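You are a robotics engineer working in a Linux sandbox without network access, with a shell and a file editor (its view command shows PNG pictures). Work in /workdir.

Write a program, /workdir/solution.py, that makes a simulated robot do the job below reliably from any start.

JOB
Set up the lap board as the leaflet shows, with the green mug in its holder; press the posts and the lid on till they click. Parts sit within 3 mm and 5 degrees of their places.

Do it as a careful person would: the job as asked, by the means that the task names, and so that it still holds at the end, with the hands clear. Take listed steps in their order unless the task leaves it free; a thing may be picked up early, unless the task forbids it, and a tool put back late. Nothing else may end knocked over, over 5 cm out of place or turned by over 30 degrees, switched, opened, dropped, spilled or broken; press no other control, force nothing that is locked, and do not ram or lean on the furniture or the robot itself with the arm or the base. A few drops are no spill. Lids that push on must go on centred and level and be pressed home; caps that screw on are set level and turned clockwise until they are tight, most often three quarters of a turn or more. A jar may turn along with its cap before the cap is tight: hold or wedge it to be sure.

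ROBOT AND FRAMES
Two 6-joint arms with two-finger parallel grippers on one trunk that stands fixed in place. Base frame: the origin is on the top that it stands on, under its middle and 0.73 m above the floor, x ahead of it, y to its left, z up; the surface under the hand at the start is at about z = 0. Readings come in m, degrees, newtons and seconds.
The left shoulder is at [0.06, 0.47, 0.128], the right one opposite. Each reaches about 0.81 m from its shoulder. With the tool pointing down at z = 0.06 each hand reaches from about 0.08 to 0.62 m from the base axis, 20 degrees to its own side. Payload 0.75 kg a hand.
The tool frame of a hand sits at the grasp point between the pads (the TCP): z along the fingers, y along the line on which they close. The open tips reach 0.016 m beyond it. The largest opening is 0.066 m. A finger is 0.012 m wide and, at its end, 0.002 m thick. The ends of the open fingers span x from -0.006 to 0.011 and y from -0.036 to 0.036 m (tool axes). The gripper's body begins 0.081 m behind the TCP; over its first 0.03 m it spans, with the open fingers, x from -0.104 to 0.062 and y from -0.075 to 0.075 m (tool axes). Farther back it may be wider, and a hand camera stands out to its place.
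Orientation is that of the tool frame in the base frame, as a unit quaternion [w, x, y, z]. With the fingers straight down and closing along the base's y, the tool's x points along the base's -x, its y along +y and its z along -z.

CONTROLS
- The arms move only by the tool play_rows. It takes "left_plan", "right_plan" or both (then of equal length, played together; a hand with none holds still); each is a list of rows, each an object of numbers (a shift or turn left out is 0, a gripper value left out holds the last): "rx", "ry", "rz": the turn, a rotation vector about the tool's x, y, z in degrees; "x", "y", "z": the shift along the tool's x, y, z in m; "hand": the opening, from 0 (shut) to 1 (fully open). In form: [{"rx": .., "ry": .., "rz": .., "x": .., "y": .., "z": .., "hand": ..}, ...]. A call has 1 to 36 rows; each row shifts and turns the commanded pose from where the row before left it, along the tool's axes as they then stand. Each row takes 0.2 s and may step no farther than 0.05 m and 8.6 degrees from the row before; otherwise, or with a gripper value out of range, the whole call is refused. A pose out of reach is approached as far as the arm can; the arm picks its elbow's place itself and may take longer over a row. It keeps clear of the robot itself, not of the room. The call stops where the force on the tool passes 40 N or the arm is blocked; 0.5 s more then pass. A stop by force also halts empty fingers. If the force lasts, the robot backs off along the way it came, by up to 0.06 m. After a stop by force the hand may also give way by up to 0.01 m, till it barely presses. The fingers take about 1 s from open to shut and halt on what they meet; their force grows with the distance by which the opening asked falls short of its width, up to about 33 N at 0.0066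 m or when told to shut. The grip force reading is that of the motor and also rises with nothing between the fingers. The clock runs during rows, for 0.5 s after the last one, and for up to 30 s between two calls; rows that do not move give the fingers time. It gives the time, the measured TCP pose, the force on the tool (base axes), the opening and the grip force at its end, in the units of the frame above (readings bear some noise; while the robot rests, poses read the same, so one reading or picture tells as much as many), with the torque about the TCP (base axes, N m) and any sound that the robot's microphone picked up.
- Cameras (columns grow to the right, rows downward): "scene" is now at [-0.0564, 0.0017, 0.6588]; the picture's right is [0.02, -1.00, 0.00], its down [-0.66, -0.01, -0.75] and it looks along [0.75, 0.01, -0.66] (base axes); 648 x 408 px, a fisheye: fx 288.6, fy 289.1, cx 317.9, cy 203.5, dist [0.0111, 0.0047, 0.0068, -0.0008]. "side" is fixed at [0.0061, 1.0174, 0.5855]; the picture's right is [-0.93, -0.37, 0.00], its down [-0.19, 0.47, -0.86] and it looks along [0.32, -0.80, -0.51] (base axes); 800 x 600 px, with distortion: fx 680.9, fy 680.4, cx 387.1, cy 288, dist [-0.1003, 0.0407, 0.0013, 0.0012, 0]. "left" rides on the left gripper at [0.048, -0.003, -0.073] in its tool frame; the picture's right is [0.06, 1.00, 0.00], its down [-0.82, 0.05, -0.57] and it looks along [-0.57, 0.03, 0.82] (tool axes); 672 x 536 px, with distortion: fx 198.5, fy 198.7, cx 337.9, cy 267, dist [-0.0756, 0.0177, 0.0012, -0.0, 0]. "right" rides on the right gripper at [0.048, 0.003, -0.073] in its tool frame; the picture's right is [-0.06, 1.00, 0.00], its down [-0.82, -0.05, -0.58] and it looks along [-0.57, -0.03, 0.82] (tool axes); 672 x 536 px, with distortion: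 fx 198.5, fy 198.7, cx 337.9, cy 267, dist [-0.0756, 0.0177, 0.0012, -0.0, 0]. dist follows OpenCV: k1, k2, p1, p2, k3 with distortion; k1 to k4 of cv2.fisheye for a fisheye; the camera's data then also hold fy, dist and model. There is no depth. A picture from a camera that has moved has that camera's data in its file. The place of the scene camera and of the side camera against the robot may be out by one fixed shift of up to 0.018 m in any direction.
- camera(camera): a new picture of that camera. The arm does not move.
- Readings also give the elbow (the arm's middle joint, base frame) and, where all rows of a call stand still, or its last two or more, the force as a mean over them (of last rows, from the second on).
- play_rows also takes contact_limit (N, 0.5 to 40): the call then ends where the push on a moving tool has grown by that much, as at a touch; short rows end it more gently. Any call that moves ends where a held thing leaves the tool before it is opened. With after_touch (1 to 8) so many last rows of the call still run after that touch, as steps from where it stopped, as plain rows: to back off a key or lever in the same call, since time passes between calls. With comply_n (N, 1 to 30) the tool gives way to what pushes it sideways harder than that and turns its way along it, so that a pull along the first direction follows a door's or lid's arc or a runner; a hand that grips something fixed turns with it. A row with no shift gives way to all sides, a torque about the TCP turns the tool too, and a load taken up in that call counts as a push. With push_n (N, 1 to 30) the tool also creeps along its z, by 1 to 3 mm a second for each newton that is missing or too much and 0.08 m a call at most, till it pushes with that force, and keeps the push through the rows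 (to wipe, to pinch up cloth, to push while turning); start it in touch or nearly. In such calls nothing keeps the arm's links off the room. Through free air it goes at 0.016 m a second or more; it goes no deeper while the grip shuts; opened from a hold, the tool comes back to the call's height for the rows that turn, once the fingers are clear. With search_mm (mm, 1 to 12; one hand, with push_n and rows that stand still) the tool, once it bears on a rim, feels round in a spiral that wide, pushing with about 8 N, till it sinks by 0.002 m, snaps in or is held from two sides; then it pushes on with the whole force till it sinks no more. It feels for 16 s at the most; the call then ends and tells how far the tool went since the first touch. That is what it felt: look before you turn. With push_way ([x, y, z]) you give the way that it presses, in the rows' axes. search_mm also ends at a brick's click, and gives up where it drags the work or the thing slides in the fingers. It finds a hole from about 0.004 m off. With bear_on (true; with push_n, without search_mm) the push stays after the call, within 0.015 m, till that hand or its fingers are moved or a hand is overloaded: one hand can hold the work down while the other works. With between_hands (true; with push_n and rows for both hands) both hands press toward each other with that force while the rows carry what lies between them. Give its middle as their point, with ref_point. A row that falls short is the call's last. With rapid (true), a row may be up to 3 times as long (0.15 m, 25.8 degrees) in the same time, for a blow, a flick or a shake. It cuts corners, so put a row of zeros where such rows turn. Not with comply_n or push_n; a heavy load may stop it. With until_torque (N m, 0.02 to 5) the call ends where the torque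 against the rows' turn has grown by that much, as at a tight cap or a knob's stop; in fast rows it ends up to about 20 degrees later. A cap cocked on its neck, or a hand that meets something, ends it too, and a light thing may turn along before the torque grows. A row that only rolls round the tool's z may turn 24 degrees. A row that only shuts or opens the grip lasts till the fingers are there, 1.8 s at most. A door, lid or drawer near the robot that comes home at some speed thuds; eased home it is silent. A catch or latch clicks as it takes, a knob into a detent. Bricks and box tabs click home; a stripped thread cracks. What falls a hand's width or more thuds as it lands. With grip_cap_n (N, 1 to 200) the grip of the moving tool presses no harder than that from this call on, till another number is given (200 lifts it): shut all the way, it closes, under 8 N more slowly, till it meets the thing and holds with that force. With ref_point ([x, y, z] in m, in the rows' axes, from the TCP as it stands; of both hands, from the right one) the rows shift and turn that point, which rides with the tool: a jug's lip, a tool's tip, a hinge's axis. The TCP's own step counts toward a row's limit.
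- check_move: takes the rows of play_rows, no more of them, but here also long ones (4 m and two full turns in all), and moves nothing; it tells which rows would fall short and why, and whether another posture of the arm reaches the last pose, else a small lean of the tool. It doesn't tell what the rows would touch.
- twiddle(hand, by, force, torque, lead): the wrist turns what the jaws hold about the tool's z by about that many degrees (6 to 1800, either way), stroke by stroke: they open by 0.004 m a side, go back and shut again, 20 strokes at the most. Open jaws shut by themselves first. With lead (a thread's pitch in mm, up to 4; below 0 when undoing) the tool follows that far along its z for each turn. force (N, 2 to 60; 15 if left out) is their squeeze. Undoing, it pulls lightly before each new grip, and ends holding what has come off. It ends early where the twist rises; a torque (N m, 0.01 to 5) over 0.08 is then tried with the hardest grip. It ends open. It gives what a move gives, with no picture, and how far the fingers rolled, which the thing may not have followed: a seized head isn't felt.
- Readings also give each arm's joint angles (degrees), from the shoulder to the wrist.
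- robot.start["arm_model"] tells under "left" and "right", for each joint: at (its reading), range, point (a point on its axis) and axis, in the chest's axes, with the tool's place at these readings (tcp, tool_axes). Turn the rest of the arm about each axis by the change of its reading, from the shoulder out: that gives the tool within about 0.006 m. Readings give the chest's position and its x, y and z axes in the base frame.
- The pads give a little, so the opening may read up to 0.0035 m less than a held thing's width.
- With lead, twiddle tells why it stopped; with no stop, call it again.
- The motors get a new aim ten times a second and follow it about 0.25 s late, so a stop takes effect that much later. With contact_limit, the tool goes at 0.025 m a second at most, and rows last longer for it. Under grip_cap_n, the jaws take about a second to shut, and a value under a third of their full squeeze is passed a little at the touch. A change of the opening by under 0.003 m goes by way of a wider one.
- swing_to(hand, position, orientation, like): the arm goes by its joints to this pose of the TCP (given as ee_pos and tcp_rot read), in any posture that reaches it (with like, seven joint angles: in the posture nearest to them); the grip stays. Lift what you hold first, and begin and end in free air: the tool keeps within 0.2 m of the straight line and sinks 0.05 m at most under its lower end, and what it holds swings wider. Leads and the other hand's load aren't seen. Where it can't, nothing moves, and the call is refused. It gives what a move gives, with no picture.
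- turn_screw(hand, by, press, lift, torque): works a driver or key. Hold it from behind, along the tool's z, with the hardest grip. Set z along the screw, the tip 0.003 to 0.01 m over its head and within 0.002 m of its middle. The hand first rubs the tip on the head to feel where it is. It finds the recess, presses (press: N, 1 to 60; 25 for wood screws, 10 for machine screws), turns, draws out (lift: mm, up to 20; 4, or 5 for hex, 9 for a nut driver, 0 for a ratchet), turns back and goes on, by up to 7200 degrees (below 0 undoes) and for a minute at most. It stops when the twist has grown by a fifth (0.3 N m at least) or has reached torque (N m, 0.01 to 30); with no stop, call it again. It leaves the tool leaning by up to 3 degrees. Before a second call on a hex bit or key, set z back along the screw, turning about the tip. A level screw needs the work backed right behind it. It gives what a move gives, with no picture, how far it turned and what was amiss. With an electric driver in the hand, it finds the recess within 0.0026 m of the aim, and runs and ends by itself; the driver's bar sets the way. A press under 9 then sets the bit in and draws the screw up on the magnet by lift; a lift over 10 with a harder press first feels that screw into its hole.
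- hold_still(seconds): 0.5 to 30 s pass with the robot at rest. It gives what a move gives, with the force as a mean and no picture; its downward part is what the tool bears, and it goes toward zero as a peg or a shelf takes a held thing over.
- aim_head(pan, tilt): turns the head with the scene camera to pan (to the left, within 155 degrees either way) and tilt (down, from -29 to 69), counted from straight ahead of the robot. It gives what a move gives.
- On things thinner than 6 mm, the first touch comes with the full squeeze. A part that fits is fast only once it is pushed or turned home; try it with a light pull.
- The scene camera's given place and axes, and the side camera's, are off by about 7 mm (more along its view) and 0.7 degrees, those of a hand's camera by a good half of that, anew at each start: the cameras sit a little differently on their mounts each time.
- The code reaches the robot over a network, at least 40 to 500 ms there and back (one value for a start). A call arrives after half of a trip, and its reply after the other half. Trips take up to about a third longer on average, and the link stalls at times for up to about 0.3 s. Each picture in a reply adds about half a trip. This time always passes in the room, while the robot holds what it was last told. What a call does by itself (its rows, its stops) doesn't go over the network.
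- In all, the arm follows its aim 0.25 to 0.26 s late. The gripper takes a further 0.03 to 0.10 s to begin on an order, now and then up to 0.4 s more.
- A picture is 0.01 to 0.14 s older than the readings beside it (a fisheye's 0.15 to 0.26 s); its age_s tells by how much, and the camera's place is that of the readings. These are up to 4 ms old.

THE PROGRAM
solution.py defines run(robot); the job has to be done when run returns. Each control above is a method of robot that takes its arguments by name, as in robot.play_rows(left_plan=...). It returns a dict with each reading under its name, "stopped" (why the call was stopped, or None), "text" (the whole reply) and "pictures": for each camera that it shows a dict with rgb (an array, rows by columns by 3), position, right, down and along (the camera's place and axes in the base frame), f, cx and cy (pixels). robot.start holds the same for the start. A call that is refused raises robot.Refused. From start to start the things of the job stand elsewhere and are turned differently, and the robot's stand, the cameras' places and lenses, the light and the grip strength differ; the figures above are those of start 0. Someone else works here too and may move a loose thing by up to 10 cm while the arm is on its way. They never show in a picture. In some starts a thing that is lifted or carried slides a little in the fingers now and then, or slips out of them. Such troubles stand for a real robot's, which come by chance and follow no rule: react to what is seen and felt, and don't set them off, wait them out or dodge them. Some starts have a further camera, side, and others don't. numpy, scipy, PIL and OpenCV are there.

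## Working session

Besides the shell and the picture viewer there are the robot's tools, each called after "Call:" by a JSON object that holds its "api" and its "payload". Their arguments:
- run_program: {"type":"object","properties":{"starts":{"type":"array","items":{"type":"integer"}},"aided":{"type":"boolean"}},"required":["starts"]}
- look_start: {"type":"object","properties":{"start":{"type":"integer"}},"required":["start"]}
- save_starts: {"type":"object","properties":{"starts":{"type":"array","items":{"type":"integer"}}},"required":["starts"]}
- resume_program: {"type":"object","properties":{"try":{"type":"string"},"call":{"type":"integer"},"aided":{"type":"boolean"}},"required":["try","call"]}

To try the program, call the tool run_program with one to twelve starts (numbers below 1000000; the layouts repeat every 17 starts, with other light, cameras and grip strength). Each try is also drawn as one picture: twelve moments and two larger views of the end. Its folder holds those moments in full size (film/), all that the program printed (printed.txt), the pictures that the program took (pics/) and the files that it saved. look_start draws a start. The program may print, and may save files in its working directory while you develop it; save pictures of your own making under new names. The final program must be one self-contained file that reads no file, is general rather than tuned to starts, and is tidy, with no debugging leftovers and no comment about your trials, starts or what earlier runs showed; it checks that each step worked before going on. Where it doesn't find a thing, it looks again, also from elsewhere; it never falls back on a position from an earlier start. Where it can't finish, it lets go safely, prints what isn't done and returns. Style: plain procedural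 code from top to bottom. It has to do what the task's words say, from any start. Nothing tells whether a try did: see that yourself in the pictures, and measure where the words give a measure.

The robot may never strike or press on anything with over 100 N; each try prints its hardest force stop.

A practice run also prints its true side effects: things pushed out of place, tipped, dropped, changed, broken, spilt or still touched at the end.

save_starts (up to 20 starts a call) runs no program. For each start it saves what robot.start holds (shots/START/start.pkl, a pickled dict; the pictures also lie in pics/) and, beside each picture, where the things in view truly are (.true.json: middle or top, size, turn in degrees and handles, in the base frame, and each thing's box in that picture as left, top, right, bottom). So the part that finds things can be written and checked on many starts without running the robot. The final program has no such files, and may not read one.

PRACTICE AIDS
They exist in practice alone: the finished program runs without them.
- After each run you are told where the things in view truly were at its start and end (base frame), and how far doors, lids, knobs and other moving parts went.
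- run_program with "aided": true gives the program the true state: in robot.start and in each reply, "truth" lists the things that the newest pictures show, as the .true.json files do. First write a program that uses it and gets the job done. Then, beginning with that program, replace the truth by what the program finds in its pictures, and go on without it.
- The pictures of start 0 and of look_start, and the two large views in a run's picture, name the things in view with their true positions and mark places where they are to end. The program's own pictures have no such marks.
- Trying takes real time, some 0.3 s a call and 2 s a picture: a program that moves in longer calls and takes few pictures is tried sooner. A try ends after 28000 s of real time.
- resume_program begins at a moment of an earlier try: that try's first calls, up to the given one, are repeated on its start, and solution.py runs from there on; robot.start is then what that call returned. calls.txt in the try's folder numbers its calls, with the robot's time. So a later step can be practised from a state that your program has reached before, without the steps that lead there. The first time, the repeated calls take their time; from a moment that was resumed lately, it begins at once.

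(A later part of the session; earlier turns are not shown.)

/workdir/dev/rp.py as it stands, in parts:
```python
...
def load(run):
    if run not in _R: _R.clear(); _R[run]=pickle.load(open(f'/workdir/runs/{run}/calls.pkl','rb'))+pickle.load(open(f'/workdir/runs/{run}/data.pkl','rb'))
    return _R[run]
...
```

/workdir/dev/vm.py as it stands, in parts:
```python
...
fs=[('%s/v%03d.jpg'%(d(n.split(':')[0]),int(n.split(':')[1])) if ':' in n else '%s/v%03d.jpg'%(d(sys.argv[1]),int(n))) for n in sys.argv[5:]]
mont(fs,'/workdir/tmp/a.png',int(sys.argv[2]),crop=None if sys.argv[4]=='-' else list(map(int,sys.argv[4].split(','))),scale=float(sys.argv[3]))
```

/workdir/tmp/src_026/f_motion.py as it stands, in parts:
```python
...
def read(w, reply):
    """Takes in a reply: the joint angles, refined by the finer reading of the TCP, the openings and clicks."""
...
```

Call:
{"api": "run_program", "payload": {"starts": [212,213,214,215,216,217,218,219,220,221,222,223], "aided": false}}

```text
start 212: the program ran to its end; ended at 634 s after 448 calls; force stops 0; side effects: none; picture: runs/026_start212/film.png
truly, at the start (base frame, m): lap board middle [0.349, 0.074, 0.014], turned -88.0 degrees; holder ring middle [0.213, 0.555, 0.008], turned 105.0 degrees; grip pad middle [0.264, -0.295, 0.006], turned -126.0 degrees; trial mug middle [0.244, -0.423, 0.063], turned 35.0 degrees; long straw middle [0.364, -0.301, 0.1], turned -80.0 degrees; scoop bowl middle [0.307, 0.388, 0.023], turned -96.0 degrees; pill cup middle [0.499, 0.33, 0.019], turned -123.0 degrees; thick-handled spoon middle [0.303, -0.164, 0.013], turned -1.0 degrees; holder post middle [0.105, 0.117, 0.04], turned -167.0 degrees; holder post middle [0.529, 0.261, 0.04], turned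 -157.0 degrees; holder post middle [0.432, 0.455, 0.04], turned -55.0 degrees; mug lid middle [0.12, -0.183, 0.016], turned -93.0 degrees; straw block middle [0.364, -0.301, 0.023], turned -80.0 degrees; leaflet middle [0.589, -0.039, 0.133], turned -90.0 degrees
truly, at the end (base frame, m): lap board middle [0.349, 0.074, 0.014], turned -88.0 degrees; holder ring middle [0.376, -0.023, 0.084], turned -88.0 degrees; grip pad middle [0.365, -0.023, 0.024], turned -114.0 degrees; trial mug middle [0.366, -0.023, 0.092], turned 161.0 degrees; long straw middle [0.365, -0.024, 0.128], turned -58.0 degrees; scoop bowl middle [0.38, 0.176, 0.041], turned -85.0 degrees; pill cup middle [0.418, 0.079, 0.037], turned -72.0 degrees; thick-handled spoon middle [0.276, 0.131, 0.031], turned -88.0 degrees; holder post middle [0.338, -0.074, 0.058], turned 175.0 degrees; holder post middle [0.334, 0.025, 0.058], turned -116.0 degrees; holder post middle [0.422, -0.022, 0.058], turned -84.0 degrees; mug lid middle [0.366, -0.023, 0.163], turned -123.0 degrees; straw block middle [0.366, -0.302, 0.023], turned -80.0 degrees; cutlery grip middle [0.35, -0.726, 0.054], turned -99.0 degrees
The lap board is set up.

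start 213: the program ran to its end; ended at 652 s after 458 calls; force stops 0; side effects: none; picture: runs/026_start213/film.png
truly, at the start (base frame, m): lap board middle [0.36, 0.082, 0.014], turned -88.0 degrees; holder ring middle [0.381, 0.563, 0.008], turned 76.0 degrees; grip pad middle [0.324, -0.266, 0.006], turned -34.0 degrees; trial mug middle [0.197, -0.354, 0.063], turned 119.0 degrees; long straw middle [0.333, -0.382, 0.1], turned -104.0 degrees; scoop bowl middle [0.255, 0.359, 0.023], turned -89.0 degrees; pill cup middle [0.444, 0.353, 0.019], turned -99.0 degrees; thick-handled spoon middle [0.482, -0.256, 0.013], turned 143.0 degrees; holder post middle [0.277, 0.476, 0.04], turned 98.0 degrees; holder post middle [0.125, 0.128, 0.04], turned 136.0 degrees; holder post middle [0.161, 0.298, 0.04], turned -144.0 degrees; mug lid middle [0.092, -0.186, 0.016], turned -68.0 degrees; leaflet middle [0.612, 0.067, 0.133], turned -92.0 degrees; straw block middle [0.333, -0.382, 0.023], turned -104.0 degrees
truly, at the end (base frame, m): lap board middle [0.36, 0.082, 0.014], turned -88.0 degrees; holder ring middle [0.369, -0.007, 0.084], turned 32.0 degrees; grip pad middle [0.375, -0.015, 0.024], turned -22.0 degrees; trial mug middle [0.374, -0.017, 0.092], turned -158.0 degrees; long straw middle [0.373, -0.016, 0.128], turned -66.0 degrees; scoop bowl middle [0.392, 0.183, 0.041], turned -50.0 degrees; pill cup middle [0.429, 0.088, 0.037], turned -46.0 degrees; thick-handled spoon middle [0.285, 0.139, 0.031], turned -88.0 degrees; holder post middle [0.349, -0.066, 0.058], turned -50.0 degrees; holder post middle [0.432, -0.013, 0.058], turned 78.0 degrees; holder post middle [0.345, 0.033, 0.058], turned -72.0 degrees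; mug lid middle [0.374, -0.017, 0.163], turned -95.0 degrees; straw block middle [0.333, -0.382, 0.023], turned -104.0 degrees; cutlery grip middle [0.35, -0.726, 0.054], turned -99.0 degrees
The lap board is set up.

start 214: the program ran to its end; ended at 737 s after 426 calls; force stops 0; side effects: none; picture: runs/026_start214/film.png
truly, at the start (base frame, m): lap board middle [0.262, -0.005, 0.014], turned 165.0 degrees; holder ring middle [0.412, 0.464, 0.008], turned 123.0 degrees; grip pad middle [0.196, -0.489, 0.006], turned 146.0 degrees; trial mug middle [0.353, -0.352, 0.063], turned -83.0 degrees; long straw middle [0.464, -0.353, 0.1], turned -55.0 degrees; scoop bowl middle [0.295, 0.292, 0.023], turned -98.0 degrees; pill cup middle [0.427, 0.281, 0.019], turned -31.0 degrees; thick-handled spoon middle [0.289, -0.236, 0.013], turned -4.0 degrees; holder post middle [0.273, 0.488, 0.04], turned 168.0 degrees; holder post middle [0.093, 0.188, 0.04], turned -125.0 degrees; holder post middle [0.054, 0.247, 0.04], turned -95.0 degrees; mug lid middle [0.086, -0.297, 0.016], turned -23.0 degrees; leaflet middle [0.593, -0.015, 0.133], turned -86.0 degrees; straw block middle [0.464, -0.353, 0.023], turned -55.0 degrees
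truly, at the end (base frame, m): lap board middle [0.262, -0.004, 0.014], turned 165.0 degrees; holder ring middle [0.161, -0.002, 0.084], turned 165.0 degrees; grip pad middle [0.164, 0.01, 0.024], turned -139.0 degrees; trial mug middle [0.165, 0.008, 0.092], turned -5.0 degrees; long straw middle [0.165, 0.007, 0.128], turned 1.0 degrees; scoop bowl middle [0.349, -0.064, 0.041], turned -54.0 degrees; pill cup middle [0.246, -0.074, 0.037], turned -24.0 degrees; thick-handled spoon middle [0.338, 0.051, 0.031], turned 165.0 degrees; holder post middle [0.124, 0.05, 0.058], turned 124.0 degrees; holder post middle [0.149, -0.045, 0.058], turned -149.0 degrees; holder post middle [0.219, 0.024, 0.058], turned -23.0 degrees; mug lid middle [0.165, 0.008, 0.163], turned -49.0 degrees; straw block middle [0.462, -0.353, 0.023], turned -55.0 degrees
The lap board is set up.

start 215: the program ran to its end; ended at 658 s after 459 calls; force stops 0; side effects: none; picture: runs/026_start215/film.png
truly, at the start (base frame, m): lap board middle [0.329, 0.061, 0.014], turned -92.0 degrees; holder ring middle [0.42, 0.53, 0.008], turned 53.0 degrees; grip pad middle [0.123, -0.35, 0.006], turned -45.0 degrees; trial mug middle [0.472, -0.29, 0.063], turned 40.0 degrees; long straw middle [0.353, -0.38, 0.1], turned -70.0 degrees; scoop bowl middle [0.064, 0.163, 0.023], turned 17.0 degrees; pill cup middle [0.356, 0.298, 0.019], turned -139.0 degrees; thick-handled spoon middle [0.135, -0.181, 0.013], turned 108.0 degrees; holder post middle [0.436, 0.332, 0.04], turned -108.0 degrees; holder post middle [0.145, 0.281, 0.04], turned 59.0 degrees; holder post middle [0.34, 0.413, 0.04], turned -118.0 degrees; mug lid middle [0.347, -0.273, 0.016], turned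 15.0 degrees; leaflet middle [0.581, 0.107, 0.133], turned -88.0 degrees; straw block middle [0.353, -0.38, 0.023], turned -70.0 degrees
truly, at the end (base frame, m): lap board middle [0.329, 0.061, 0.014], turned -92.0 degrees; holder ring middle [0.333, -0.029, 0.084], turned 28.0 degrees; grip pad middle [0.338, -0.037, 0.024], turned -94.0 degrees; trial mug middle [0.338, -0.039, 0.092], turned 89.0 degrees; long straw middle [0.337, -0.04, 0.128], turned -23.0 degrees; scoop bowl middle [0.366, 0.16, 0.041], turned 97.0 degrees; pill cup middle [0.398, 0.061, 0.037], turned -40.0 degrees; thick-handled spoon middle [0.259, 0.123, 0.031], turned -92.0 degrees; holder post middle [0.308, -0.086, 0.058], turned -179.0 degrees; holder post middle [0.311, 0.013, 0.058], turned 77.0 degrees; holder post middle [0.395, -0.039, 0.058], turned -149.0 degrees; mug lid middle [0.338, -0.039, 0.163], turned 44.0 degrees; straw block middle [0.353, -0.38, 0.023], turned -70.0 degrees; cutlery grip middle [0.35, -0.726, 0.054], turned -99.0 degrees
The lap board is set up.

start 216: the program ran to its end; ended at 644 s after 456 calls; force stops 0; side effects: none; picture: runs/026_start216/film.png
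truly, at the start (base frame, m): lap board middle [0.268, 0.08, 0.014], turned 2.0 degrees; holder ring middle [0.112, 0.315, 0.008], turned 153.0 degrees; grip pad middle [0.096, -0.344, 0.006], turned 166.0 degrees; trial mug middle [0.391, -0.4, 0.063], turned -136.0 degrees; long straw middle [0.393, -0.267, 0.1], turned -113.0 degrees; scoop bowl middle [0.359, 0.37, 0.023], turned -86.0 degrees; pill cup middle [0.524, 0.395, 0.019], turned -81.0 degrees; thick-handled spoon middle [0.309, -0.111, 0.013], turned -1.0 degrees; holder post middle [0.48, 0.32, 0.04], turned 85.0 degrees; holder post middle [0.198, 0.565, 0.04], turned 168.0 degrees; holder post middle [0.271, 0.504, 0.04], turned -15.0 degrees; mug lid middle [0.095, -0.174, 0.016], turned -2.0 degrees; straw block middle [0.393, -0.267, 0.023], turned -113.0 degrees; cutlery grip middle [0.35, -0.726, 0.054], turned -99.0 degrees; cutlery grip middle [0.35, -0.794, 0.054], turned -94.0 degrees; cutlery grip middle [0.35, -0.862, 0.054], turned -84.0 degrees
truly, at the end (base frame, m): lap board middle [0.268, 0.08, 0.014], turned 2.0 degrees; holder ring middle [0.375, 0.09, 0.084], turned -118.0 degrees; grip pad middle [0.366, 0.097, 0.024], turned -63.0 degrees; trial mug middle [0.366, 0.094, 0.092], turned -95.0 degrees; long straw middle [0.367, 0.095, 0.128], turned -18.0 degrees; scoop bowl middle [0.168, 0.11, 0.041], turned -74.0 degrees; pill cup middle [0.263, 0.15, 0.037], turned 111.0 degrees; thick-handled spoon middle [0.211, 0.006, 0.031], turned 3.0 degrees; holder post middle [0.318, 0.065, 0.058], turned 77.0 degrees; holder post middle [0.363, 0.153, 0.058], turned 21.0 degrees; holder post middle [0.416, 0.069, 0.058], turned -42.0 degrees; mug lid middle [0.366, 0.094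, 0.163], turned 41.0 degrees; cutlery grip middle [0.35, -0.726, 0.054], turned -99.0 degrees; straw block middle [0.393, -0.267, 0.023], turned -113.0 degrees
The lap board is set up.

start 217: the program ran to its end; ended at 675 s after 434 calls; force stops 0; side effects: none; picture: runs/026_start217/film.png
truly, at the start (base frame, m): lap board middle [0.349, -0.039, 0.014], turned -86.0 degrees; holder ring middle [0.332, 0.47, 0.008], turned 141.0 degrees; grip pad middle [0.08, -0.15, 0.006], turned -5.0 degrees; trial mug middle [0.356, -0.326, 0.063], turned 175.0 degrees; long straw middle [0.401, -0.45, 0.1], turned -80.0 degrees; scoop bowl middle [0.368, 0.262, 0.023], turned 56.0 degrees; pill cup middle [0.092, 0.152, 0.019], turned 146.0 degrees; thick-handled spoon middle [0.183, -0.33, 0.013], turned -161.0 degrees; holder post middle [0.263, 0.328, 0.04], turned 3.0 degrees; holder post middle [0.499, 0.21, 0.04], turned -176.0 degrees; holder post middle [0.116, -0.001, 0.04], turned 176.0 degrees; mug lid middle [0.287, -0.518, 0.016], turned 62.0 degrees; leaflet middle [0.601, -0.031, 0.133], turned -89.0 degrees; straw block middle [0.401, -0.45, 0.023], turned -80.0 degrees
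truly, at the end (base frame, m): lap board middle [0.349, -0.039, 0.014], turned -86.0 degrees; holder ring middle [0.363, -0.146, 0.084], turned 155.0 degrees; grip pad middle [0.367, -0.135, 0.024], turned -52.0 degrees; trial mug middle [0.367, -0.136, 0.092], turned -149.0 degrees; long straw middle [0.366, -0.137, 0.128], turned -43.0 degrees; scoop bowl middle [0.376, 0.063, 0.041], turned 0.0 degrees; pill cup middle [0.419, -0.032, 0.037], turned 160.0 degrees; thick-handled spoon middle [0.272, 0.016, 0.031], turned -86.0 degrees; holder post middle [0.425, -0.132, 0.058], turned -93.0 degrees; holder post middle [0.336, -0.089, 0.058], turned -173.0 degrees; holder post middle [0.343, -0.187, 0.058], turned -150.0 degrees; mug lid middle [0.367, -0.136, 0.163], turned 116.0 degrees; straw block middle [0.401, -0.45, 0.023], turned -80.0 degrees
The lap board is set up.

start 218: the program ran to its end; ended at 645 s after 467 calls; force stops 0; side effects: none; picture: runs/026_start218/film.png
truly, at the start (base frame, m): lap board middle [0.34, -0.025, 0.014], turned -87.0 degrees; holder ring middle [0.25, 0.442, 0.008], turned 68.0 degrees; grip pad middle [0.272, -0.465, 0.006], turned 163.0 degrees; trial mug middle [0.051, -0.173, 0.063], turned -60.0 degrees; long straw middle [0.376, -0.458, 0.1], turned -114.0 degrees; scoop bowl middle [0.317, 0.261, 0.023], turned -93.0 degrees; pill cup middle [0.389, 0.429, 0.019], turned -39.0 degrees; thick-handled spoon middle [0.306, -0.253, 0.013], turned 0.0 degrees; holder post middle [0.427, 0.351, 0.04], turned -55.0 degrees; holder post middle [0.195, 0.233, 0.04], turned -53.0 degrees; holder post middle [0.499, 0.2, 0.04], turned -28.0 degrees; mug lid middle [0.218, -0.356, 0.016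], turned -108.0 degrees; leaflet middle [0.61, -0.075, 0.133], turned -89.0 degrees
truly, at the end (base frame, m): lap board middle [0.339, -0.025, 0.014], turned -87.0 degrees; holder ring middle [0.352, -0.132, 0.084], turned 154.0 degrees; grip pad middle [0.357, -0.122, 0.024], turned 176.0 degrees; trial mug middle [0.356, -0.122, 0.092], turned -116.0 degrees; long straw middle [0.355, -0.122, 0.128], turned -69.0 degrees; scoop bowl middle [0.368, 0.077, 0.041], turned -59.0 degrees; pill cup middle [0.408, -0.018, 0.037], turned -106.0 degrees; thick-handled spoon middle [0.264, 0.03, 0.031], turned -87.0 degrees; holder post middle [0.326, -0.074, 0.058], turned -91.0 degrees; holder post middle [0.414, -0.119, 0.058], turned -151.0 degrees; holder post middle [0.332, -0.173, 0.058], turned -65.0 degrees; mug lid middle [0.356, -0.122, 0.163], turned -95.0 degrees; straw block middle [0.376, -0.458, 0.023], turned -114.0 degrees
Trouble: the post does not go into its place
The lap board is set up.

start 219: the program ran to its end; ended at 713 s after 469 calls; force stops 0; side effects: none; picture: runs/026_start219/film.png
truly, at the start (base frame, m): lap board middle [0.352, -0.015, 0.014], turned -91.0 degrees; holder ring middle [0.235, 0.431, 0.008], turned -103.0 degrees; grip pad middle [0.236, -0.511, 0.006], turned 162.0 degrees; trial mug middle [0.426, -0.319, 0.063], turned 22.0 degrees; long straw middle [0.362, -0.437, 0.1], turned -69.0 degrees; scoop bowl middle [0.292, 0.263, 0.023], turned -89.0 degrees; pill cup middle [0.503, 0.241, 0.019], turned -19.0 degrees; thick-handled spoon middle [0.104, -0.261, 0.013], turned 144.0 degrees; holder post middle [0.382, 0.348, 0.04], turned 21.0 degrees; holder post middle [0.622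, 0.23, 0.04], turned -166.0 degrees; holder post middle [0.194, 0.036, 0.04], turned -148.0 degrees; mug lid middle [0.253, -0.301, 0.016], turned -92.0 degrees; leaflet middle [0.602, -0.031, 0.133], turned -93.0 degrees; straw block middle [0.362, -0.437, 0.023], turned -69.0 degrees
truly, at the end (base frame, m): lap board middle [0.351, -0.014, 0.014], turned -91.0 degrees; holder ring middle [0.357, -0.104, 0.084], turned 29.0 degrees; grip pad middle [0.362, -0.111, 0.024], turned -159.0 degrees; trial mug middle [0.361, -0.114, 0.092], turned 59.0 degrees; long straw middle [0.361, -0.113, 0.128], turned -23.0 degrees; scoop bowl middle [0.386, 0.086, 0.041], turned -42.0 degrees; pill cup middle [0.42, -0.012, 0.037], turned -69.0 degrees; thick-handled spoon middle [0.28, 0.046, 0.031], turned -90.0 degrees; holder post middle [0.334, -0.063, 0.058], turned -60.0 degrees; holder post middle [0.419, -0.113, 0.058], turned -167.0 degrees; holder post middle [0.333, -0.161, 0.058], turned -119.0 degrees; mug lid middle [0.361, -0.114, 0.163], turned -83.0 degrees; straw block middle [0.361, -0.438, 0.023], turned -69.0 degrees
The lap board is set up.

start 220: the program ran to its end; ended at 635 s after 449 calls; force stops 0; side effects: none; picture: runs/026_start220/film.png
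truly, at the start (base frame, m): lap board middle [0.301, -0.028, 0.014], turned -91.0 degrees; holder ring middle [0.275, 0.452, 0.008], turned 106.0 degrees; grip pad middle [0.244, -0.437, 0.006], turned 63.0 degrees; trial mug middle [0.448, -0.36, 0.063], turned -13.0 degrees; long straw middle [0.336, -0.453, 0.1], turned -103.0 degrees; scoop bowl middle [0.323, 0.263, 0.023], turned -87.0 degrees; pill cup middle [0.433, 0.305, 0.019], turned -173.0 degrees; thick-handled spoon middle [0.314, -0.249, 0.013], turned 1.0 degrees; holder post middle [0.141, 0.087, 0.04], turned -117.0 degrees; holder post middle [0.224, 0.331, 0.04], turned 174.0 degrees; holder post middle [0.209, 0.28, 0.04], turned -18.0 degrees; mug lid middle [0.186, -0.33, 0.016], turned -88.0 degrees; leaflet middle [0.577, -0.017, 0.133], turned -96.0 degrees; straw block middle [0.336, -0.453, 0.023], turned -103.0 degrees
truly, at the end (base frame, m): lap board middle [0.301, -0.027, 0.014], turned -91.0 degrees; holder ring middle [0.307, -0.117, 0.084], turned 29.0 degrees; grip pad middle [0.312, -0.124, 0.024], turned 82.0 degrees; trial mug middle [0.312, -0.126, 0.092], turned 18.0 degrees; long straw middle [0.312, -0.125, 0.128], turned -44.0 degrees; scoop bowl middle [0.337, 0.072, 0.041], turned -158.0 degrees; pill cup middle [0.371, -0.026, 0.037], turned 97.0 degrees; thick-handled spoon middle [0.23, 0.033, 0.031], turned -91.0 degrees; holder post middle [0.283, -0.175, 0.058], turned -138.0 degrees; holder post middle [0.284, -0.076, 0.058], turned 153.0 degrees; holder post middle [0.369, -0.126, 0.058], turned -119.0 degrees; mug lid middle [0.312, -0.126, 0.163], turned -79.0 degrees; straw block middle [0.336, -0.453, 0.023], turned -103.0 degrees
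The lap board is set up.

start 221: the program ran to its end; ended at 676 s after 476 calls; force stops 0; side effects: none; picture: runs/026_start221/film.png
truly, at the start (base frame, m): lap board middle [0.297, 0.054, 0.014], turned -179.0 degrees; holder ring middle [0.47, 0.519, 0.008], turned 31.0 degrees; grip pad middle [0.502, -0.334, 0.006], turned -47.0 degrees; trial mug middle [0.403, -0.169, 0.063], turned 132.0 degrees; long straw middle [0.344, -0.337, 0.1], turned -92.0 degrees; scoop bowl middle [0.277, 0.293, 0.023], turned -2.0 degrees; pill cup middle [0.498, 0.39, 0.019], turned -41.0 degrees; thick-handled spoon middle [0.227, -0.207, 0.013], turned 178.0 degrees; holder post middle [0.193, 0.39, 0.04], turned 113.0 degrees; holder post middle [0.202, 0.21, 0.04], turned 85.0 degrees; holder post middle [0.389, 0.313, 0.04], turned 128.0 degrees; mug lid middle [0.158, -0.304, 0.016], turned -70.0 degrees; leaflet middle [0.604, 0.074, 0.133], turned -90.0 degrees; straw block middle [0.344, -0.337, 0.023], turned -92.0 degrees
truly, at the end (base frame, m): lap board middle [0.297, 0.054, 0.014], turned -179.0 degrees; holder ring middle [0.208, 0.046, 0.084], turned -59.0 degrees; grip pad middle [0.198, 0.04, 0.024], turned 5.0 degrees; trial mug middle [0.2, 0.04, 0.092], turned -168.0 degrees; long straw middle [0.2, 0.039, 0.128], turned -49.0 degrees; scoop bowl middle [0.398, 0.022, 0.041], turned 51.0 degrees; pill cup middle [0.3, -0.017, 0.037], turned -91.0 degrees; thick-handled spoon middle [0.355, 0.127, 0.031], turned -179.0 degrees; holder post middle [0.149, 0.068, 0.058], turned 104.0 degrees; holder post middle [0.248, 0.07, 0.058], turned 66.0 degrees; holder post middle [0.2, -0.017, 0.058], turned 39.0 degrees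; mug lid middle [0.2, 0.04, 0.163], turned 12.0 degrees; straw block middle [0.345, -0.336, 0.023], turned -92.0 degrees; cutlery grip middle [0.35, -0.726, 0.054], turned -99.0 degrees
The lap board is set up.

start 222: the program ran to its end; ended at 754 s after 490 calls; force stops 0; side effects: none; picture: runs/026_start222/film.png
truly, at the start (base frame, m): lap board middle [0.289, -0.006, 0.014], turned -85.0 degrees; holder ring middle [0.341, 0.441, 0.008], turned 51.0 degrees; grip pad middle [0.293, -0.282, 0.006], turned -92.0 degrees; trial mug middle [0.416, -0.438, 0.063], turned -29.0 degrees; long straw middle [0.288, -0.465, 0.1], turned -112.0 degrees; scoop bowl middle [0.34, 0.262, 0.023], turned -93.0 degrees; pill cup middle [0.508, 0.265, 0.019], turned 146.0 degrees; thick-handled spoon middle [0.525, -0.285, 0.013], turned -170.0 degrees; holder post middle [0.185, 0.32, 0.04], turned 89.0 degrees; holder post middle [0.088, 0.242, 0.04], turned -92.0 degrees; holder post middle [0.128, 0.363, 0.04], turned -15.0 degrees; mug lid middle [0.055, -0.277, 0.016], turned 1.0 degrees; leaflet middle [0.559, -0.021, 0.133], turned -88.0 degrees; straw block middle [0.288, -0.465, 0.023], turned -112.0 degrees
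truly, at the end (base frame, m): lap board middle [0.288, -0.006, 0.014], turned -85.0 degrees; holder ring middle [0.302, -0.093, 0.084], turned 35.0 degrees; grip pad middle [0.308, -0.102, 0.024], turned -76.0 degrees; trial mug middle [0.31, -0.102, 0.092], turned 38.0 degrees; long straw middle [0.31, -0.102, 0.128], turned -54.0 degrees; scoop bowl middle [0.314, 0.098, 0.041], turned -88.0 degrees; pill cup middle [0.357, 0.004, 0.037], turned -159.0 degrees; thick-handled spoon middle [0.212, 0.047, 0.031], turned -85.0 degrees; holder post middle [0.366, -0.097, 0.058], turned -155.0 degrees; holder post middle [0.285, -0.154, 0.058], turned -176.0 degrees; holder post middle [0.276, -0.056, 0.058], turned -150.0 degrees; mug lid middle [0.31, -0.102, 0.163], turned -34.0 degrees; straw block middle [0.287, -0.465, 0.023], turned -112.0 degrees
Trouble: the spoon does not sit well
The lap board is set up.

start 223: the program ran to its end; ended at 749 s after 493 calls; force stops 0; side effects: none; picture: runs/026_start223/film.png
truly, at the start (base frame, m): lap board middle [0.242, 0.023, 0.014], turned -179.0 degrees; holder ring middle [0.45, 0.428, 0.008], turned 148.0 degrees; grip pad middle [0.431, -0.478, 0.006], turned -167.0 degrees; trial mug middle [0.185, -0.314, 0.063], turned 86.0 degrees; long straw middle [0.419, -0.339, 0.1], turned -118.0 degrees; scoop bowl middle [0.326, 0.26, 0.023], turned -92.0 degrees; pill cup middle [0.134, 0.354, 0.019], turned -80.0 degrees; thick-handled spoon middle [0.228, -0.183, 0.013], turned 0.0 degrees; holder post middle [0.414, 0.199, 0.04], turned 76.0 degrees; holder post middle [0.152, 0.164, 0.04], turned -8.0 degrees; holder post middle [0.56, 0.304, 0.04], turned -129.0 degrees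; mug lid middle [0.304, -0.287, 0.016], turned -106.0 degrees; leaflet middle [0.547, 0.057, 0.133], turned -90.0 degrees; straw block middle [0.419, -0.339, 0.023], turned -118.0 degrees
truly, at the end (base frame, m): lap board middle [0.242, 0.023, 0.014], turned -179.0 degrees; holder ring middle [0.134, 0.014, 0.084], turned 61.0 degrees; grip pad middle [0.144, 0.009, 0.024], turned -106.0 degrees; trial mug middle [0.143, 0.009, 0.092], turned 65.0 degrees; long straw middle [0.142, 0.008, 0.128], turned -58.0 degrees; scoop bowl middle [0.344, -0.01, 0.041], turned -49.0 degrees; pill cup middle [0.245, -0.049, 0.037], turned -7.0 degrees; thick-handled spoon middle [0.302, 0.095, 0.031], turned -179.0 degrees; holder post middle [0.193, 0.038, 0.058], turned -12.0 degrees; holder post middle [0.146, -0.048, 0.058], turned -7.0 degrees; holder post middle [0.095, 0.036, 0.058], turned 129.0 degrees; mug lid middle [0.143, 0.009, 0.163], turned -63.0 degrees; straw block middle [0.419, -0.34, 0.023], turned -118.0 degrees
The lap board is set up.
```

```bash
cd /workdir; cat dev/score.py; python dev/score.py <<'E'
212 349 74 -88 365 -23 366 -23 365 -24 380 176 418 79 276 131 -88 338 -74 334 25 422 -22 366 -23
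213 360 82 -88 375 -15 374 -17 373 -16 392 183 429 88 285 139 -88 349 -66 432 -13 345 33 374 -17
214 262 -4 165 164 10 165 8 165 7 349 -64 246 -74 338 51 165 124 50 149 -45 219 24 165 8
215 329 61 -92 338 -37 338 -39 337 -40 366 160 398 61 259 123 -92 308 -86 311 13 395 -39 338 -39
216 268 80 2 366 97 366 94 367 95 168 110 263 150 211 6 3 318 65 363 153 416 69 366 94
217 349 -39 -86 367 -135 367 -136 366 -137 376 63 419 -32 272 16 -86 425 -132 336 -89 343 -187 367 -136
218 339 -25 -87 357 -122 356 -122 355 -122 368 77 408 -18 264 30 -87 326 -74 414 -119 332 -173 356 -122
219 351 -14 -91 362 -111 361 -114 361 -113 386 86 420 -12 280 46 -90 334 -63 419 -113 333 -161 361 -114
220 301 -27 -91 312 -124 312 -126 312 -125 337 72 371 -26 230 33 -91 283 -175 284 -76 369 -126 312 -126
221 297 54 -179 198 40 200 40 200 39 398 22 300 -17 355 127 -179 149 68 248 70 200 -17 200 40
222 288 -6 -85 308 -102 310 -102 310 -102 314 98 357 4 212 47 -85 366 -97 285 -154 276 -56 310 -102
223 242 23 -179 144 9 143 9 142 8 344 -10 245 -49 302 95 -179 193 38 146 -48 95 36 143 9
E
for s in $(seq 212 223); do echo -n "$s: "; ls runs/026_start$s | tr '\n' ' '; echo; done | head -2; head -5 runs/026_start218/calls.txt; grep -ciE "snap|click" runs/026_start*/calls.txt
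```

```text
"""score.py RUN.. (aided) or, on stdin, lines: start board(x y yaw) pad mug straw bowl cup spoon(x y yaw) 3 posts lid, in mm"""
import sys,pickle,numpy as np
from scipy.optimize import least_squares
H=np.array([98,12.]); L=[H+57*np.array([np.cos(a),np.sin(a)]) for a in np.radians([90,210,330])]
AT=dict(pad=H,mug=H,straw=H,bowl=(-100,35),cup=(-2,70),spoon=(-60,-72),lid=H)
Z=dict(pad=24,mug=92,straw=128,bowl=41,cup=37,spoon=31,lid=163,ring=84,post=58,board=14)
K={'lap board':'board','holder ring':'ring','grip pad':'pad','trial mug':'mug','long straw':'straw','scoop bowl':'bowl','pill cup':'cup','thick-handled spoon':'spoon','holder post':'post','mug lid':'lid'}
def loc(b,p): c,s=np.cos(np.radians(b[2])),np.sin(np.radians(b[2])); d=np.subtract(p[:2],b[:2]); return np.array([c*d[0]+s*d[1],c*d[1]-s*d[0]])
def score(tag,b0,P,posts,extra=''):
    b=least_squares(lambda b:np.concatenate([b-b0]+[min((loc(b,p)-l for l in L),key=np.linalg.norm) for p in posts]),b0).x
    e={k:loc(b,P[k])-AT[k] for k in AT if k in P}; pe=max(min(np.linalg.norm(loc(b,p)-l) for l in L) for p in posts)
    print(tag,' '.join('%s %.1f'%(k,np.hypot(*v)) for k,v in e.items()),'posts(%d) %.1f'%(len(posts),pe),'spoon',e['spoon'].round(1),'yaw %.0f'%((P['spoon'][2]-b[2]+180)%360-180),extra)
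for run in sys.argv[1:]:
    moves,views=pickle.load(open(f'/workdir/runs/{run}/data.pkl','rb')); P={};posts=[];ex=''
    for v in views[::-1]:
        for t in v['truth']:
            k=K.get(t['name']); p=[*np.multiply(t['centre'][:2],1000),t['yaw']]
            if not k or k in P or k=='post' and (abs(t['centre'][2]-.058)>.004 or any(np.hypot(p[0]-q[0],p[1]-q[1])<20 for q in posts) or v is not views[-1]): continue
            if k=='post': posts.append(p)
            else: P[k]=p
            if t['tilt']>1 or abs(t['centre'][2]*1000-Z[k])>1.1: ex+=' %s tilt %d z %+d'%(k,t['tilt'],t['centre'][2]*1000-Z[k])
    score(run,np.array(P['board']),P,posts,ex)
if len(sys.argv)==1:
    for l in sys.stdin:
        v=list(map(float,l.split())); P=dict(pad=v[4:6],mug=v[6:8],straw=v[8:10],bowl=v[10:12],cup=v[12:14],spoon=v[14:17],lid=v[23:25])
        score(int(v[0]),np.array(v[1:4]),P,[v[17:19],v[19:21],v[21:23]])
212 pad 0.7 mug 1.5 straw 0.5 bowl 1.1 cup 1.2 spoon 1.0 lid 1.5 posts(3) 0.6 spoon [0.3 0.9] yaw -0 
213 pad 0.6 mug 2.2 straw 2.5 bowl 1.1 cup 1.4 spoon 0.7 lid 2.2 posts(3) 0.4 spoon [ 0.3 -0.6] yaw -0 
214 pad 0.3 mug 2.0 straw 2.9 bowl 0.2 cup 1.7 spoon 1.5 lid 2.0 posts(3) 0.4 spoon [ 0.9 -1.2] yaw 0 
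215 pad 0.3 mug 1.7 straw 2.8 bowl 1.1 cup 1.1 spoon 0.2 lid 1.7 posts(3) 0.2 spoon [0.2 0.1] yaw -0 
216 pad 1.3 mug 1.8 straw 1.6 bowl 1.4 cup 0.5 spoon 0.5 lid 1.8 posts(3) 0.6 spoon [-0.1  0.5] yaw 1 
217 pad 1.4 mug 1.0 straw 2.2 bowl 0.9 cup 0.3 spoon 1.1 lid 1.0 posts(3) 0.3 spoon [-0.4 -1. ] yaw -0 
218 pad 0.2 mug 1.2 straw 2.2 bowl 0.5 cup 1.4 spoon 0.7 lid 1.2 posts(3) 0.5 spoon [ 0.7 -0.1] yaw -0 
219 pad 1.3 mug 2.0 straw 1.2 bowl 1.4 cup 1.5 spoon 0.7 lid 2.0 posts(3) 0.4 spoon [0.7 0.2] yaw 1 
220 pad 1.5 mug 0.5 straw 0.5 bowl 0.2 cup 0.2 spoon 0.5 lid 0.5 posts(3) 0.4 spoon [0.3 0.3] yaw -0 
221 pad 1.1 mug 1.0 straw 1.6 bowl 1.3 cup 1.1 spoon 0.5 lid 1.0 posts(3) 0.3 spoon [0.5 0.1] yaw -0 
222 pad 1.0 mug 1.1 straw 1.1 bowl 1.1 cup 1.6 spoon 1.2 lid 1.1 posts(3) 0.3 spoon [0.4 1.1] yaw -0 
223 pad 0.6 mug 1.6 straw 2.7 bowl 1.0 cup 2.1 spoon 1.8 lid 1.6 posts(3) 0.4 spoon [-1.3  1.2] yaw -0 
212: calls.txt film film.png pics printed.txt solution.py 
213: calls.txt film film.png pics printed.txt solution.py 
1 1.2 s aim_head
2 2.6 s play_rows
3 3.4 s swing_to
4 5.7 s play_rows
5 7.1 s play_rows
runs/026_start212/calls.txt:0
runs/026_start213/calls.txt:0
runs/026_start214/calls.txt:0
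runs/026_start215/calls.txt:0
runs/026_start216/calls.txt:0
runs/026_start217/calls.txt:0
runs/026_start218/calls.txt:0
runs/026_start219/calls.txt:0
runs/026_start220/calls.txt:0
runs/026_start221/calls.txt:0
runs/026_start222/calls.txt:0
runs/026_start223/calls.txt:0
```

View /workdir/runs/026_start218/film.png

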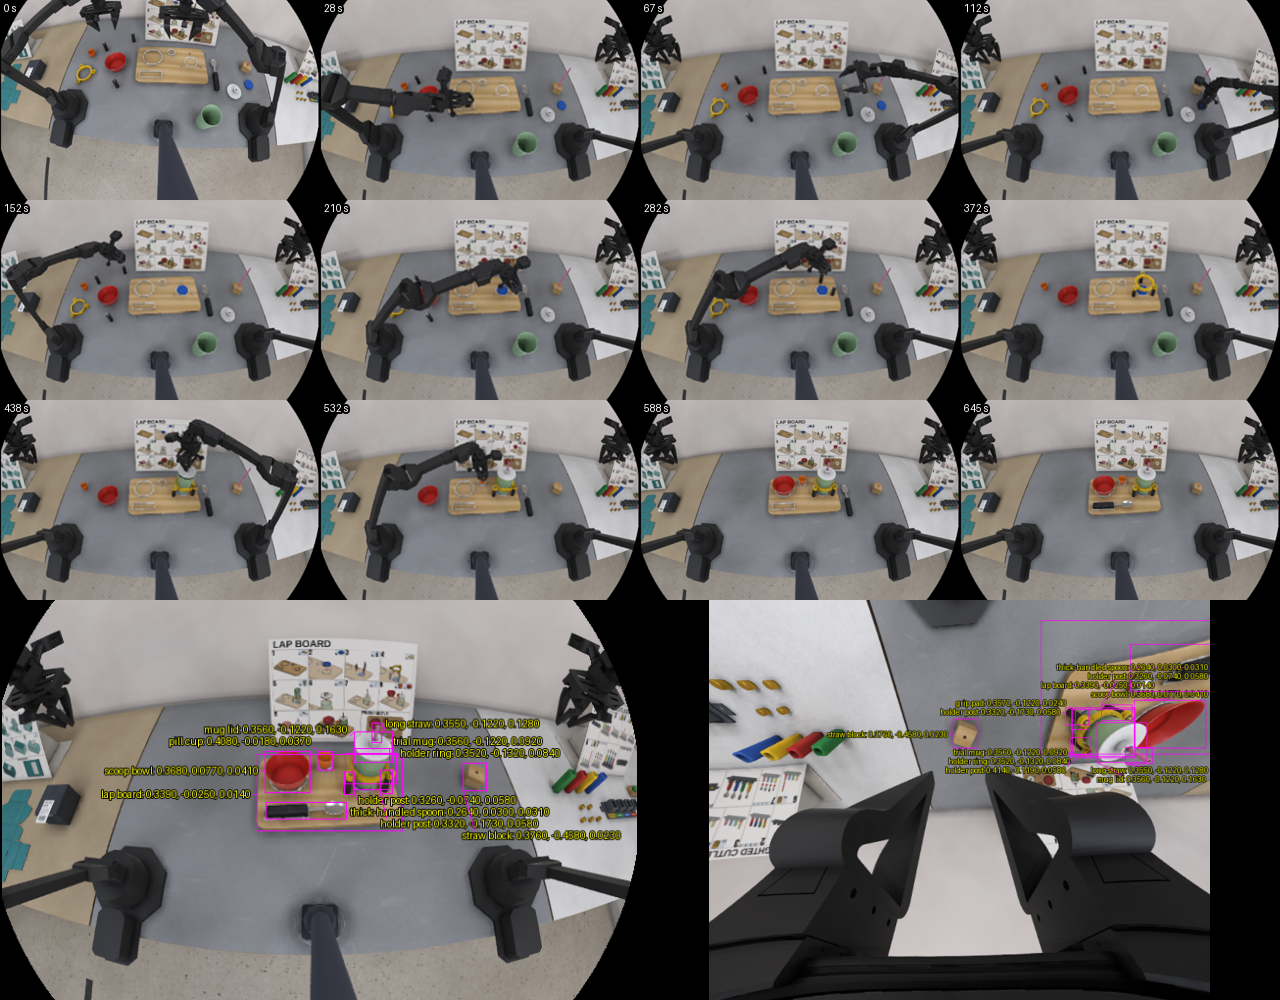

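```bash
cd /workdir; export OMP_NUM_THREADS=1 OPENBLAS_NUM_THREADS=1; ls -d runs/*/ | sed 's/_start.*//' | uniq -c | tail -12; cat > tmp/k3.py <<'E'
import pickle,glob,numpy as np,os,re
np.set_printoptions(suppress=True,precision=1,linewidth=200)
H=np.array([98,12.]); L=[H+57*np.array([np.cos(a),np.sin(a)]) for a in np.radians([90,210,330])]
A=[]
for d in sorted(glob.glob('runs/01[5-9]_*')+glob.glob('runs/02[0-3]_*')):
    if not os.path.exists(d+'/data.pkl'): continue
    moves,views=pickle.load(open(d+'/data.pkl','rb'))
    log=open(d+'/log.txt').read()
    if 'INJECTED' in log: continue
    def rel(v,name):
        posts=[t['centre'][:2] for t in v['truth'] if t['name']=='holder post' and abs(t['centre'][2]-.058)<.003]
        m=[t for t in v['truth'] if t['name']==name]
        if len(posts)<3 or not m: return None
        return (np.array(m[0]['centre'][:2])-np.mean(posts,0))*1000
    ns=[int(x) for x in re.findall(r'\[(\d+) \d+\]    misfit mug',log)]
    if not ns: continue
    v1=next(v for v in views if v['n']==ns[-1])
    a=rel(v1,'trial mug'); b=rel(views[-1],'trial mug'); s=rel(views[-1],'long straw')
    if a is None or b is None or s is None: continue
    A.append([np.hypot(*a),np.hypot(*b),np.hypot(*(s-b)),np.hypot(*s)])
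    print(d[5:],a,b,s-b,'| %.1f %.1f %.1f %.1f'%tuple(A[-1]))
A=np.array(A); print(len(A),A.mean(0),np.percentile(A,90,axis=0),A.max(0))
E
python tmp/k3.py
```

```text
     10 runs/015
      3 runs/016
     12 runs/017
     12 runs/018
     12 runs/019
     12 runs/020
     12 runs/021
     12 runs/022
      2 runs/023
      6 runs/024
      8 runs/025
     12 runs/026
016_start103 [-0.7 -1.7] [ 0.3 -0.7] [-1. -1.] | 1.8 0.7 1.4 1.8
016_start109 [-0.  0.] [-1.  0.] [0. 1.] | 0.0 1.0 1.0 1.4
016_start111 [-0.3 -1.3] [ 0.7 -1.3] [ 0. -1.] | 1.4 1.5 1.0 2.4
017_start103 [ 0.  -1.3] [ 0.  -1.3] [1. 0.] | 1.3 1.3 1.0 1.7
017_start112 [-1. -0.] [-1. -1.] [1. 0.] | 1.0 1.4 1.0 1.0
017_start113 [-1.  -1.7] [-2.  -1.7] [0. 0.] | 1.9 2.6 0.0 2.6
017_start114 [-1.7 -1.3] [-1.7 -1.3] [1. 0.] | 2.1 2.1 1.0 1.5
017_start115 [-0.  -1.7] [-0.  -1.7] [-1. -1.] | 1.7 1.7 1.4 2.8
017_start116 [-0.3 -0.7] [-0.3  0.3] [1. 1.] | 0.7 0.5 1.4 1.5
017_start117 [-1.   0.3] [ 0.  -0.7] [-1. -1.] | 1.1 0.7 1.4 1.9
017_start118 [-1.  -0.7] [0.  0.3] [0. 1.] | 1.2 0.3 1.0 1.3
017_start119 [-1.  -1.3] [-2.  -1.3] [0. 0.] | 1.7 2.4 0.0 2.4
017_start120 [-0.7 -0.7] [-0.7  0.3] [0. 0.] | 0.9 0.7 0.0 0.7
017_start121 [-0.7 -0.7] [-0.7 -0.7] [ 0. -1.] | 0.9 0.9 1.0 1.8
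017_start122 [ 1.  -0.7] [ 2.  -0.7] [-1.  0.] | 1.2 2.1 1.0 1.2
018_start119 [ 0.  -1.3] [ 0.  -0.3] [0. 1.] | 1.3 0.3 1.0 0.7
018_start123 [0.3 0.7] [ 0.3 -0.3] [1. 1.] | 0.7 0.5 1.4 1.5
018_start124 [1.  2.3] [1.  0.3] [0. 1.] | 2.5 1.1 1.0 1.7
018_start125 [-0.7 -1. ] [-0.7  0. ] [1. 1.] | 1.2 0.7 1.4 1.1
018_start126 [ 0.7 -2. ] [ 0.7 -1. ] [0. 1.] | 2.1 1.2 1.0 0.7
018_start127 [ 0.7 -0.7] [-0.3 -1.7] [-1. -1.] | 0.9 1.7 1.4 3.0
018_start128 [-0.3 -1.3] [-0.3 -1.3] [1. 1.] | 1.4 1.4 1.4 0.7
018_start129 [-1. -2.] [ 0. -1.] [ 0. -1.] | 2.2 1.0 1.0 2.0
018_start130 [-1.  -0.7] [-1.   1.3] [ 0. -1.] | 1.2 1.7 1.0 1.1
018_start131 [-1.  -1.7] [-1.  -1.7] [1. 0.] | 1.9 1.9 1.0 1.7
018_start132 [-0.  -1.3] [1.  0.7] [ 0. -1.] | 1.3 1.2 1.0 1.1
018_start133 [-0.3 -1.3] [ 0.7 -0.3] [0. 1.] | 1.4 0.7 1.0 0.9
019_start133 [ 0.7 -0.7] [ 0.7 -0.7] [0. 0.] | 0.9 0.9 0.0 0.9
019_start134 [-1.  -0.3] [-1.  -0.3] [-1. -1.] | 1.1 1.1 1.4 2.4
019_start135 [-1.  -0.7] [-1.  -0.7] [0. 1.] | 1.2 1.2 1.0 1.1
019_start136 [ 1.  -0.3] [ 1.  -0.3] [ 1. -1.] | 1.1 1.1 1.4 2.4
019_start137 [-1.  -1.7] [ 0.  -0.7] [0. 1.] | 1.9 0.7 1.0 0.3
019_start138 [-2.7  0.3] [-1.7  1.3] [ 0. -1.] | 2.7 2.1 1.0 1.7
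019_start139 [ 0.3 -1. ] [ 0.3 -1. ] [0. 0.] | 1.1 1.1 0.0 1.1
019_start140 [-0.7  0. ] [-0.7  0. ] [ 0. -1.] | 0.7 0.7 1.0 1.2
019_start141 [0.  0.3] [0.  0.3] [1. 0.] | 0.3 0.3 1.0 1.1
019_start142 [-1.   1.3] [0.  0.3] [0. 0.] | 1.7 0.3 0.0 0.3
019_start143 [-0.7  0. ] [-0.7  1. ] [-1.  1.] | 0.7 1.2 1.4 2.6
020_start123 [ 1.3 -1. ] [ 0.3 -1. ] [0. 0.] | 1.7 1.1 0.0 1.1
020_start140 [-0.7 -1. ] [-0.7 -1. ] [0. 1.] | 1.2 1.2 1.0 0.7
020_start144 [ 0.7 -1.3] [ 0.7 -1.3] [0. 0.] | 1.5 1.5 0.0 1.5
020_start145 [-0.3 -0.7] [ 0.7 -0.7] [0. 0.] | 0.7 0.9 0.0 0.9
020_start146 [ 0. -1.] [ 0. -2.] [ 0. -1.] | 1.0 2.0 1.0 3.0
020_start147 [ 0.  -0.7] [ 0.  -0.7] [-1. -1.] | 0.7 0.7 1.4 1.9
020_start148 [-1.  -0.7] [-1.  -0.7] [1. 1.] | 1.2 1.2 1.4 0.3
020_start149 [-1.  -1.7] [-1.  -1.7] [0. 1.] | 1.9 1.9 1.0 1.2
020_start150 [-0.3 -0.7] [-1.3 -1.7] [0. 1.] | 0.7 2.1 1.0 1.5
020_start151 [ 0. -1.] [ 0. -1.] [-1. -1.] | 1.0 1.0 1.4 2.2
020_start152 [-1.  -0.3] [ 1.  -0.3] [0. 1.] | 1.1 1.1 1.0 1.2
020_start153 [ 0.  -1.3] [ 1.  -0.3] [-1.  0.] | 1.3 1.1 1.0 0.3
021_start159 [0.  0.3] [0.  0.3] [0. 0.] | 0.3 0.3 0.0 0.3
021_start164 [-2.  -1.7] [1.  0.3] [0. 0.] | 2.6 1.1 0.0 1.1
023_start205 [-0.7 -0.7] [0.3 0.3] [1. 0.] | 0.9 0.5 1.0 1.4
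023_start211 [-0.3 -2. ] [-0.3 -1. ] [0. 0.] | 2.0 1.1 0.0 1.1
54 [1.3 1.2 0.9 1.4] [2.1 2.1 1.4 2.4] [2.7 2.6 1.4 3. ]
```

View /workdir/start0/pics/000_scene.png

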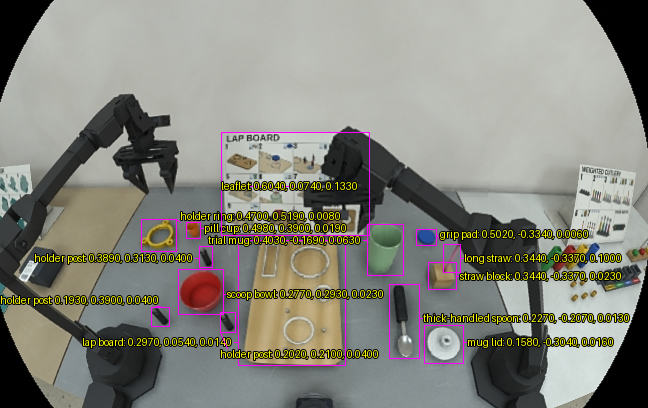

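```bash
cd /workdir; ls runs/026_start218/pics | grep png | tr '\n' ' '; echo; grep -n hold_still runs/026_start218/calls.txt | awk -F'[: ]' '{print $2}' > /tmp/h; awk '{n[$1]=$4; t[$1]=$2} END{for(i=1;i<500;i++) if(n[i]=="hold_still" && n[i+1]!="camera") print i,t[i]}' runs/026_start218/calls.txt; echo; awk '{n[$1]=$4; t[$1]=$2} END{for(i=1;i<500;i++) if(n[i]=="hold_still" && n[i+1]!="camera") print i,t[i]}' runs/026_start222/calls.txt; ls runs/026_start222/pics | grep png | tail -28 | tr '\n' ' '
```

```text
000_left.png 000_right.png 000_scene.png 000_side.png 011_scene.png 013_scene.png 016_left.png 021_left.png 025_left.png 029_left.png 033_left.png 037_left.png 042_right.png 046_right.png 050_right.png 054_right.png 058_right.png 062_right.png 066_scene.png 071_right.png 077_right.png 084_right.png 088_right.png 091_right.png 098_right.png 102_right.png 106_scene.png 110_left.png 116_left.png 121_left.png 127_left.png 131_left.png 142_scene.png 146_left.png 151_left.png 155_left.png 159_left.png 164_left.png 183_scene.png 187_left.png 191_left.png 197_left.png 200_left.png 205_left.png 221_scene.png 225_left.png 229_left.png 235_left.png 238_left.png 242_left.png 253_scene.png 257_left.png 261_left.png 265_left.png 269_left.png 272_left.png 282_left.png 286_scene.png 290_right.png 294_right.png 298_right.png 302_right.png 306_right.png 314_right.png 318_right.png 322_scene.png 326_right.png 330_right.png 334_right.png 337_right.png 342_right.png 359_scene.png 363_right.png 367_right.png 372_right.png 375_right.png 378_right.png 394_right.png 397_scene.png 401_left.png 405_left.png 410_left.png 413_left.png 417_left.png 425_left.png 429_left.png 432_scene.png 436_left.png 440_left.png 444_left.png 447_left.png 451_left.png 460_left.png 464_left.png 467_scene.png 471_right.png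 476_right.png 480_right.png 484_right.png 489_right.png 498_right.png 503_right.png 507_right.png 510_scene.png 
99 163.8
115 186.6

450 694.4
451 696.1
412_left.png 416_left.png 420_scene.png 424_left.png 428_left.png 433_left.png 436_left.png 439_left.png 446_left.png 453_left.png 457_left.png 460_scene.png 464_right.png 472_right.png 478_right.png 483_right.png 486_right.png 492_right.png 496_right.png 502_scene.png 506_right.png 511_right.png 516_right.png 519_right.png 522_right.png 530_right.png 535_right.png 538_scene.png 
```

```bash
cd /workdir; cat > tmp/sheet.py <<'E'
import sys,cv2,glob,numpy as np
run,cols,sc=sys.argv[1],int(sys.argv[2]),float(sys.argv[3]); ims=[]
for n in sys.argv[4:]:
    f=glob.glob('/workdir/runs/%s/pics/%03d_*.png'%(run,int(n)))[0]; im=cv2.imread(f); c=np.zeros((536,672,3),np.uint8); c[:im.shape[0],:im.shape[1]]=im
    c=cv2.resize(c,None,fx=sc,fy=sc,interpolation=cv2.INTER_AREA); cv2.putText(c,f.split('/')[-1][:-4],(4,c.shape[0]-6),0,.5,(0,255,255),1); ims.append(c)
while len(ims)%cols: ims.append(0*ims[0])
cv2.imwrite('/workdir/tmp/a.png',np.vstack([np.hstack(ims[i:i+cols]) for i in range(0,len(ims),cols)]))
E
python tmp/sheet.py 026_start218 3 0.75 110 116 121 127 131 142; sed -n 85,120p runs/026_start218/calls.txt | tr '\n' ';'
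```

```text
85 144.1 s camera;86 147.0 s play_rows;87 150.5 s play_rows;88 151.6 s hold_still;89 151.7 s camera;90 153.0 s play_rows;91 154.0 s play_rows;92 155.8 s play_rows;93 156.9 s hold_still;94 156.9 s camera;95 158.3 s play_rows;96 160.9 s play_rows;97 162.0 s hold_still;98 162.1 s camera;99 163.8 s hold_still;100 165.4 s play_rows;101 169.8 s play_rows;102 170.9 s hold_still;103 170.9 s camera;104 172.2 s play_rows;105 173.2 s play_rows;106 174.2 s hold_still;107 174.3 s camera;108 175.5 s play_rows;109 176.5 s play_rows;110 177.5 s play_rows;111 178.3 s play_rows;112 179.2 s play_rows;113 181.6 s play_rows;114 185.0 s play_rows;115 186.6 s hold_still;116 187.7 s hold_still;117 187.8 s camera;118 190.4 s play_rows;119 193.8 s play_rows;120 194.9 s hold_still;
```

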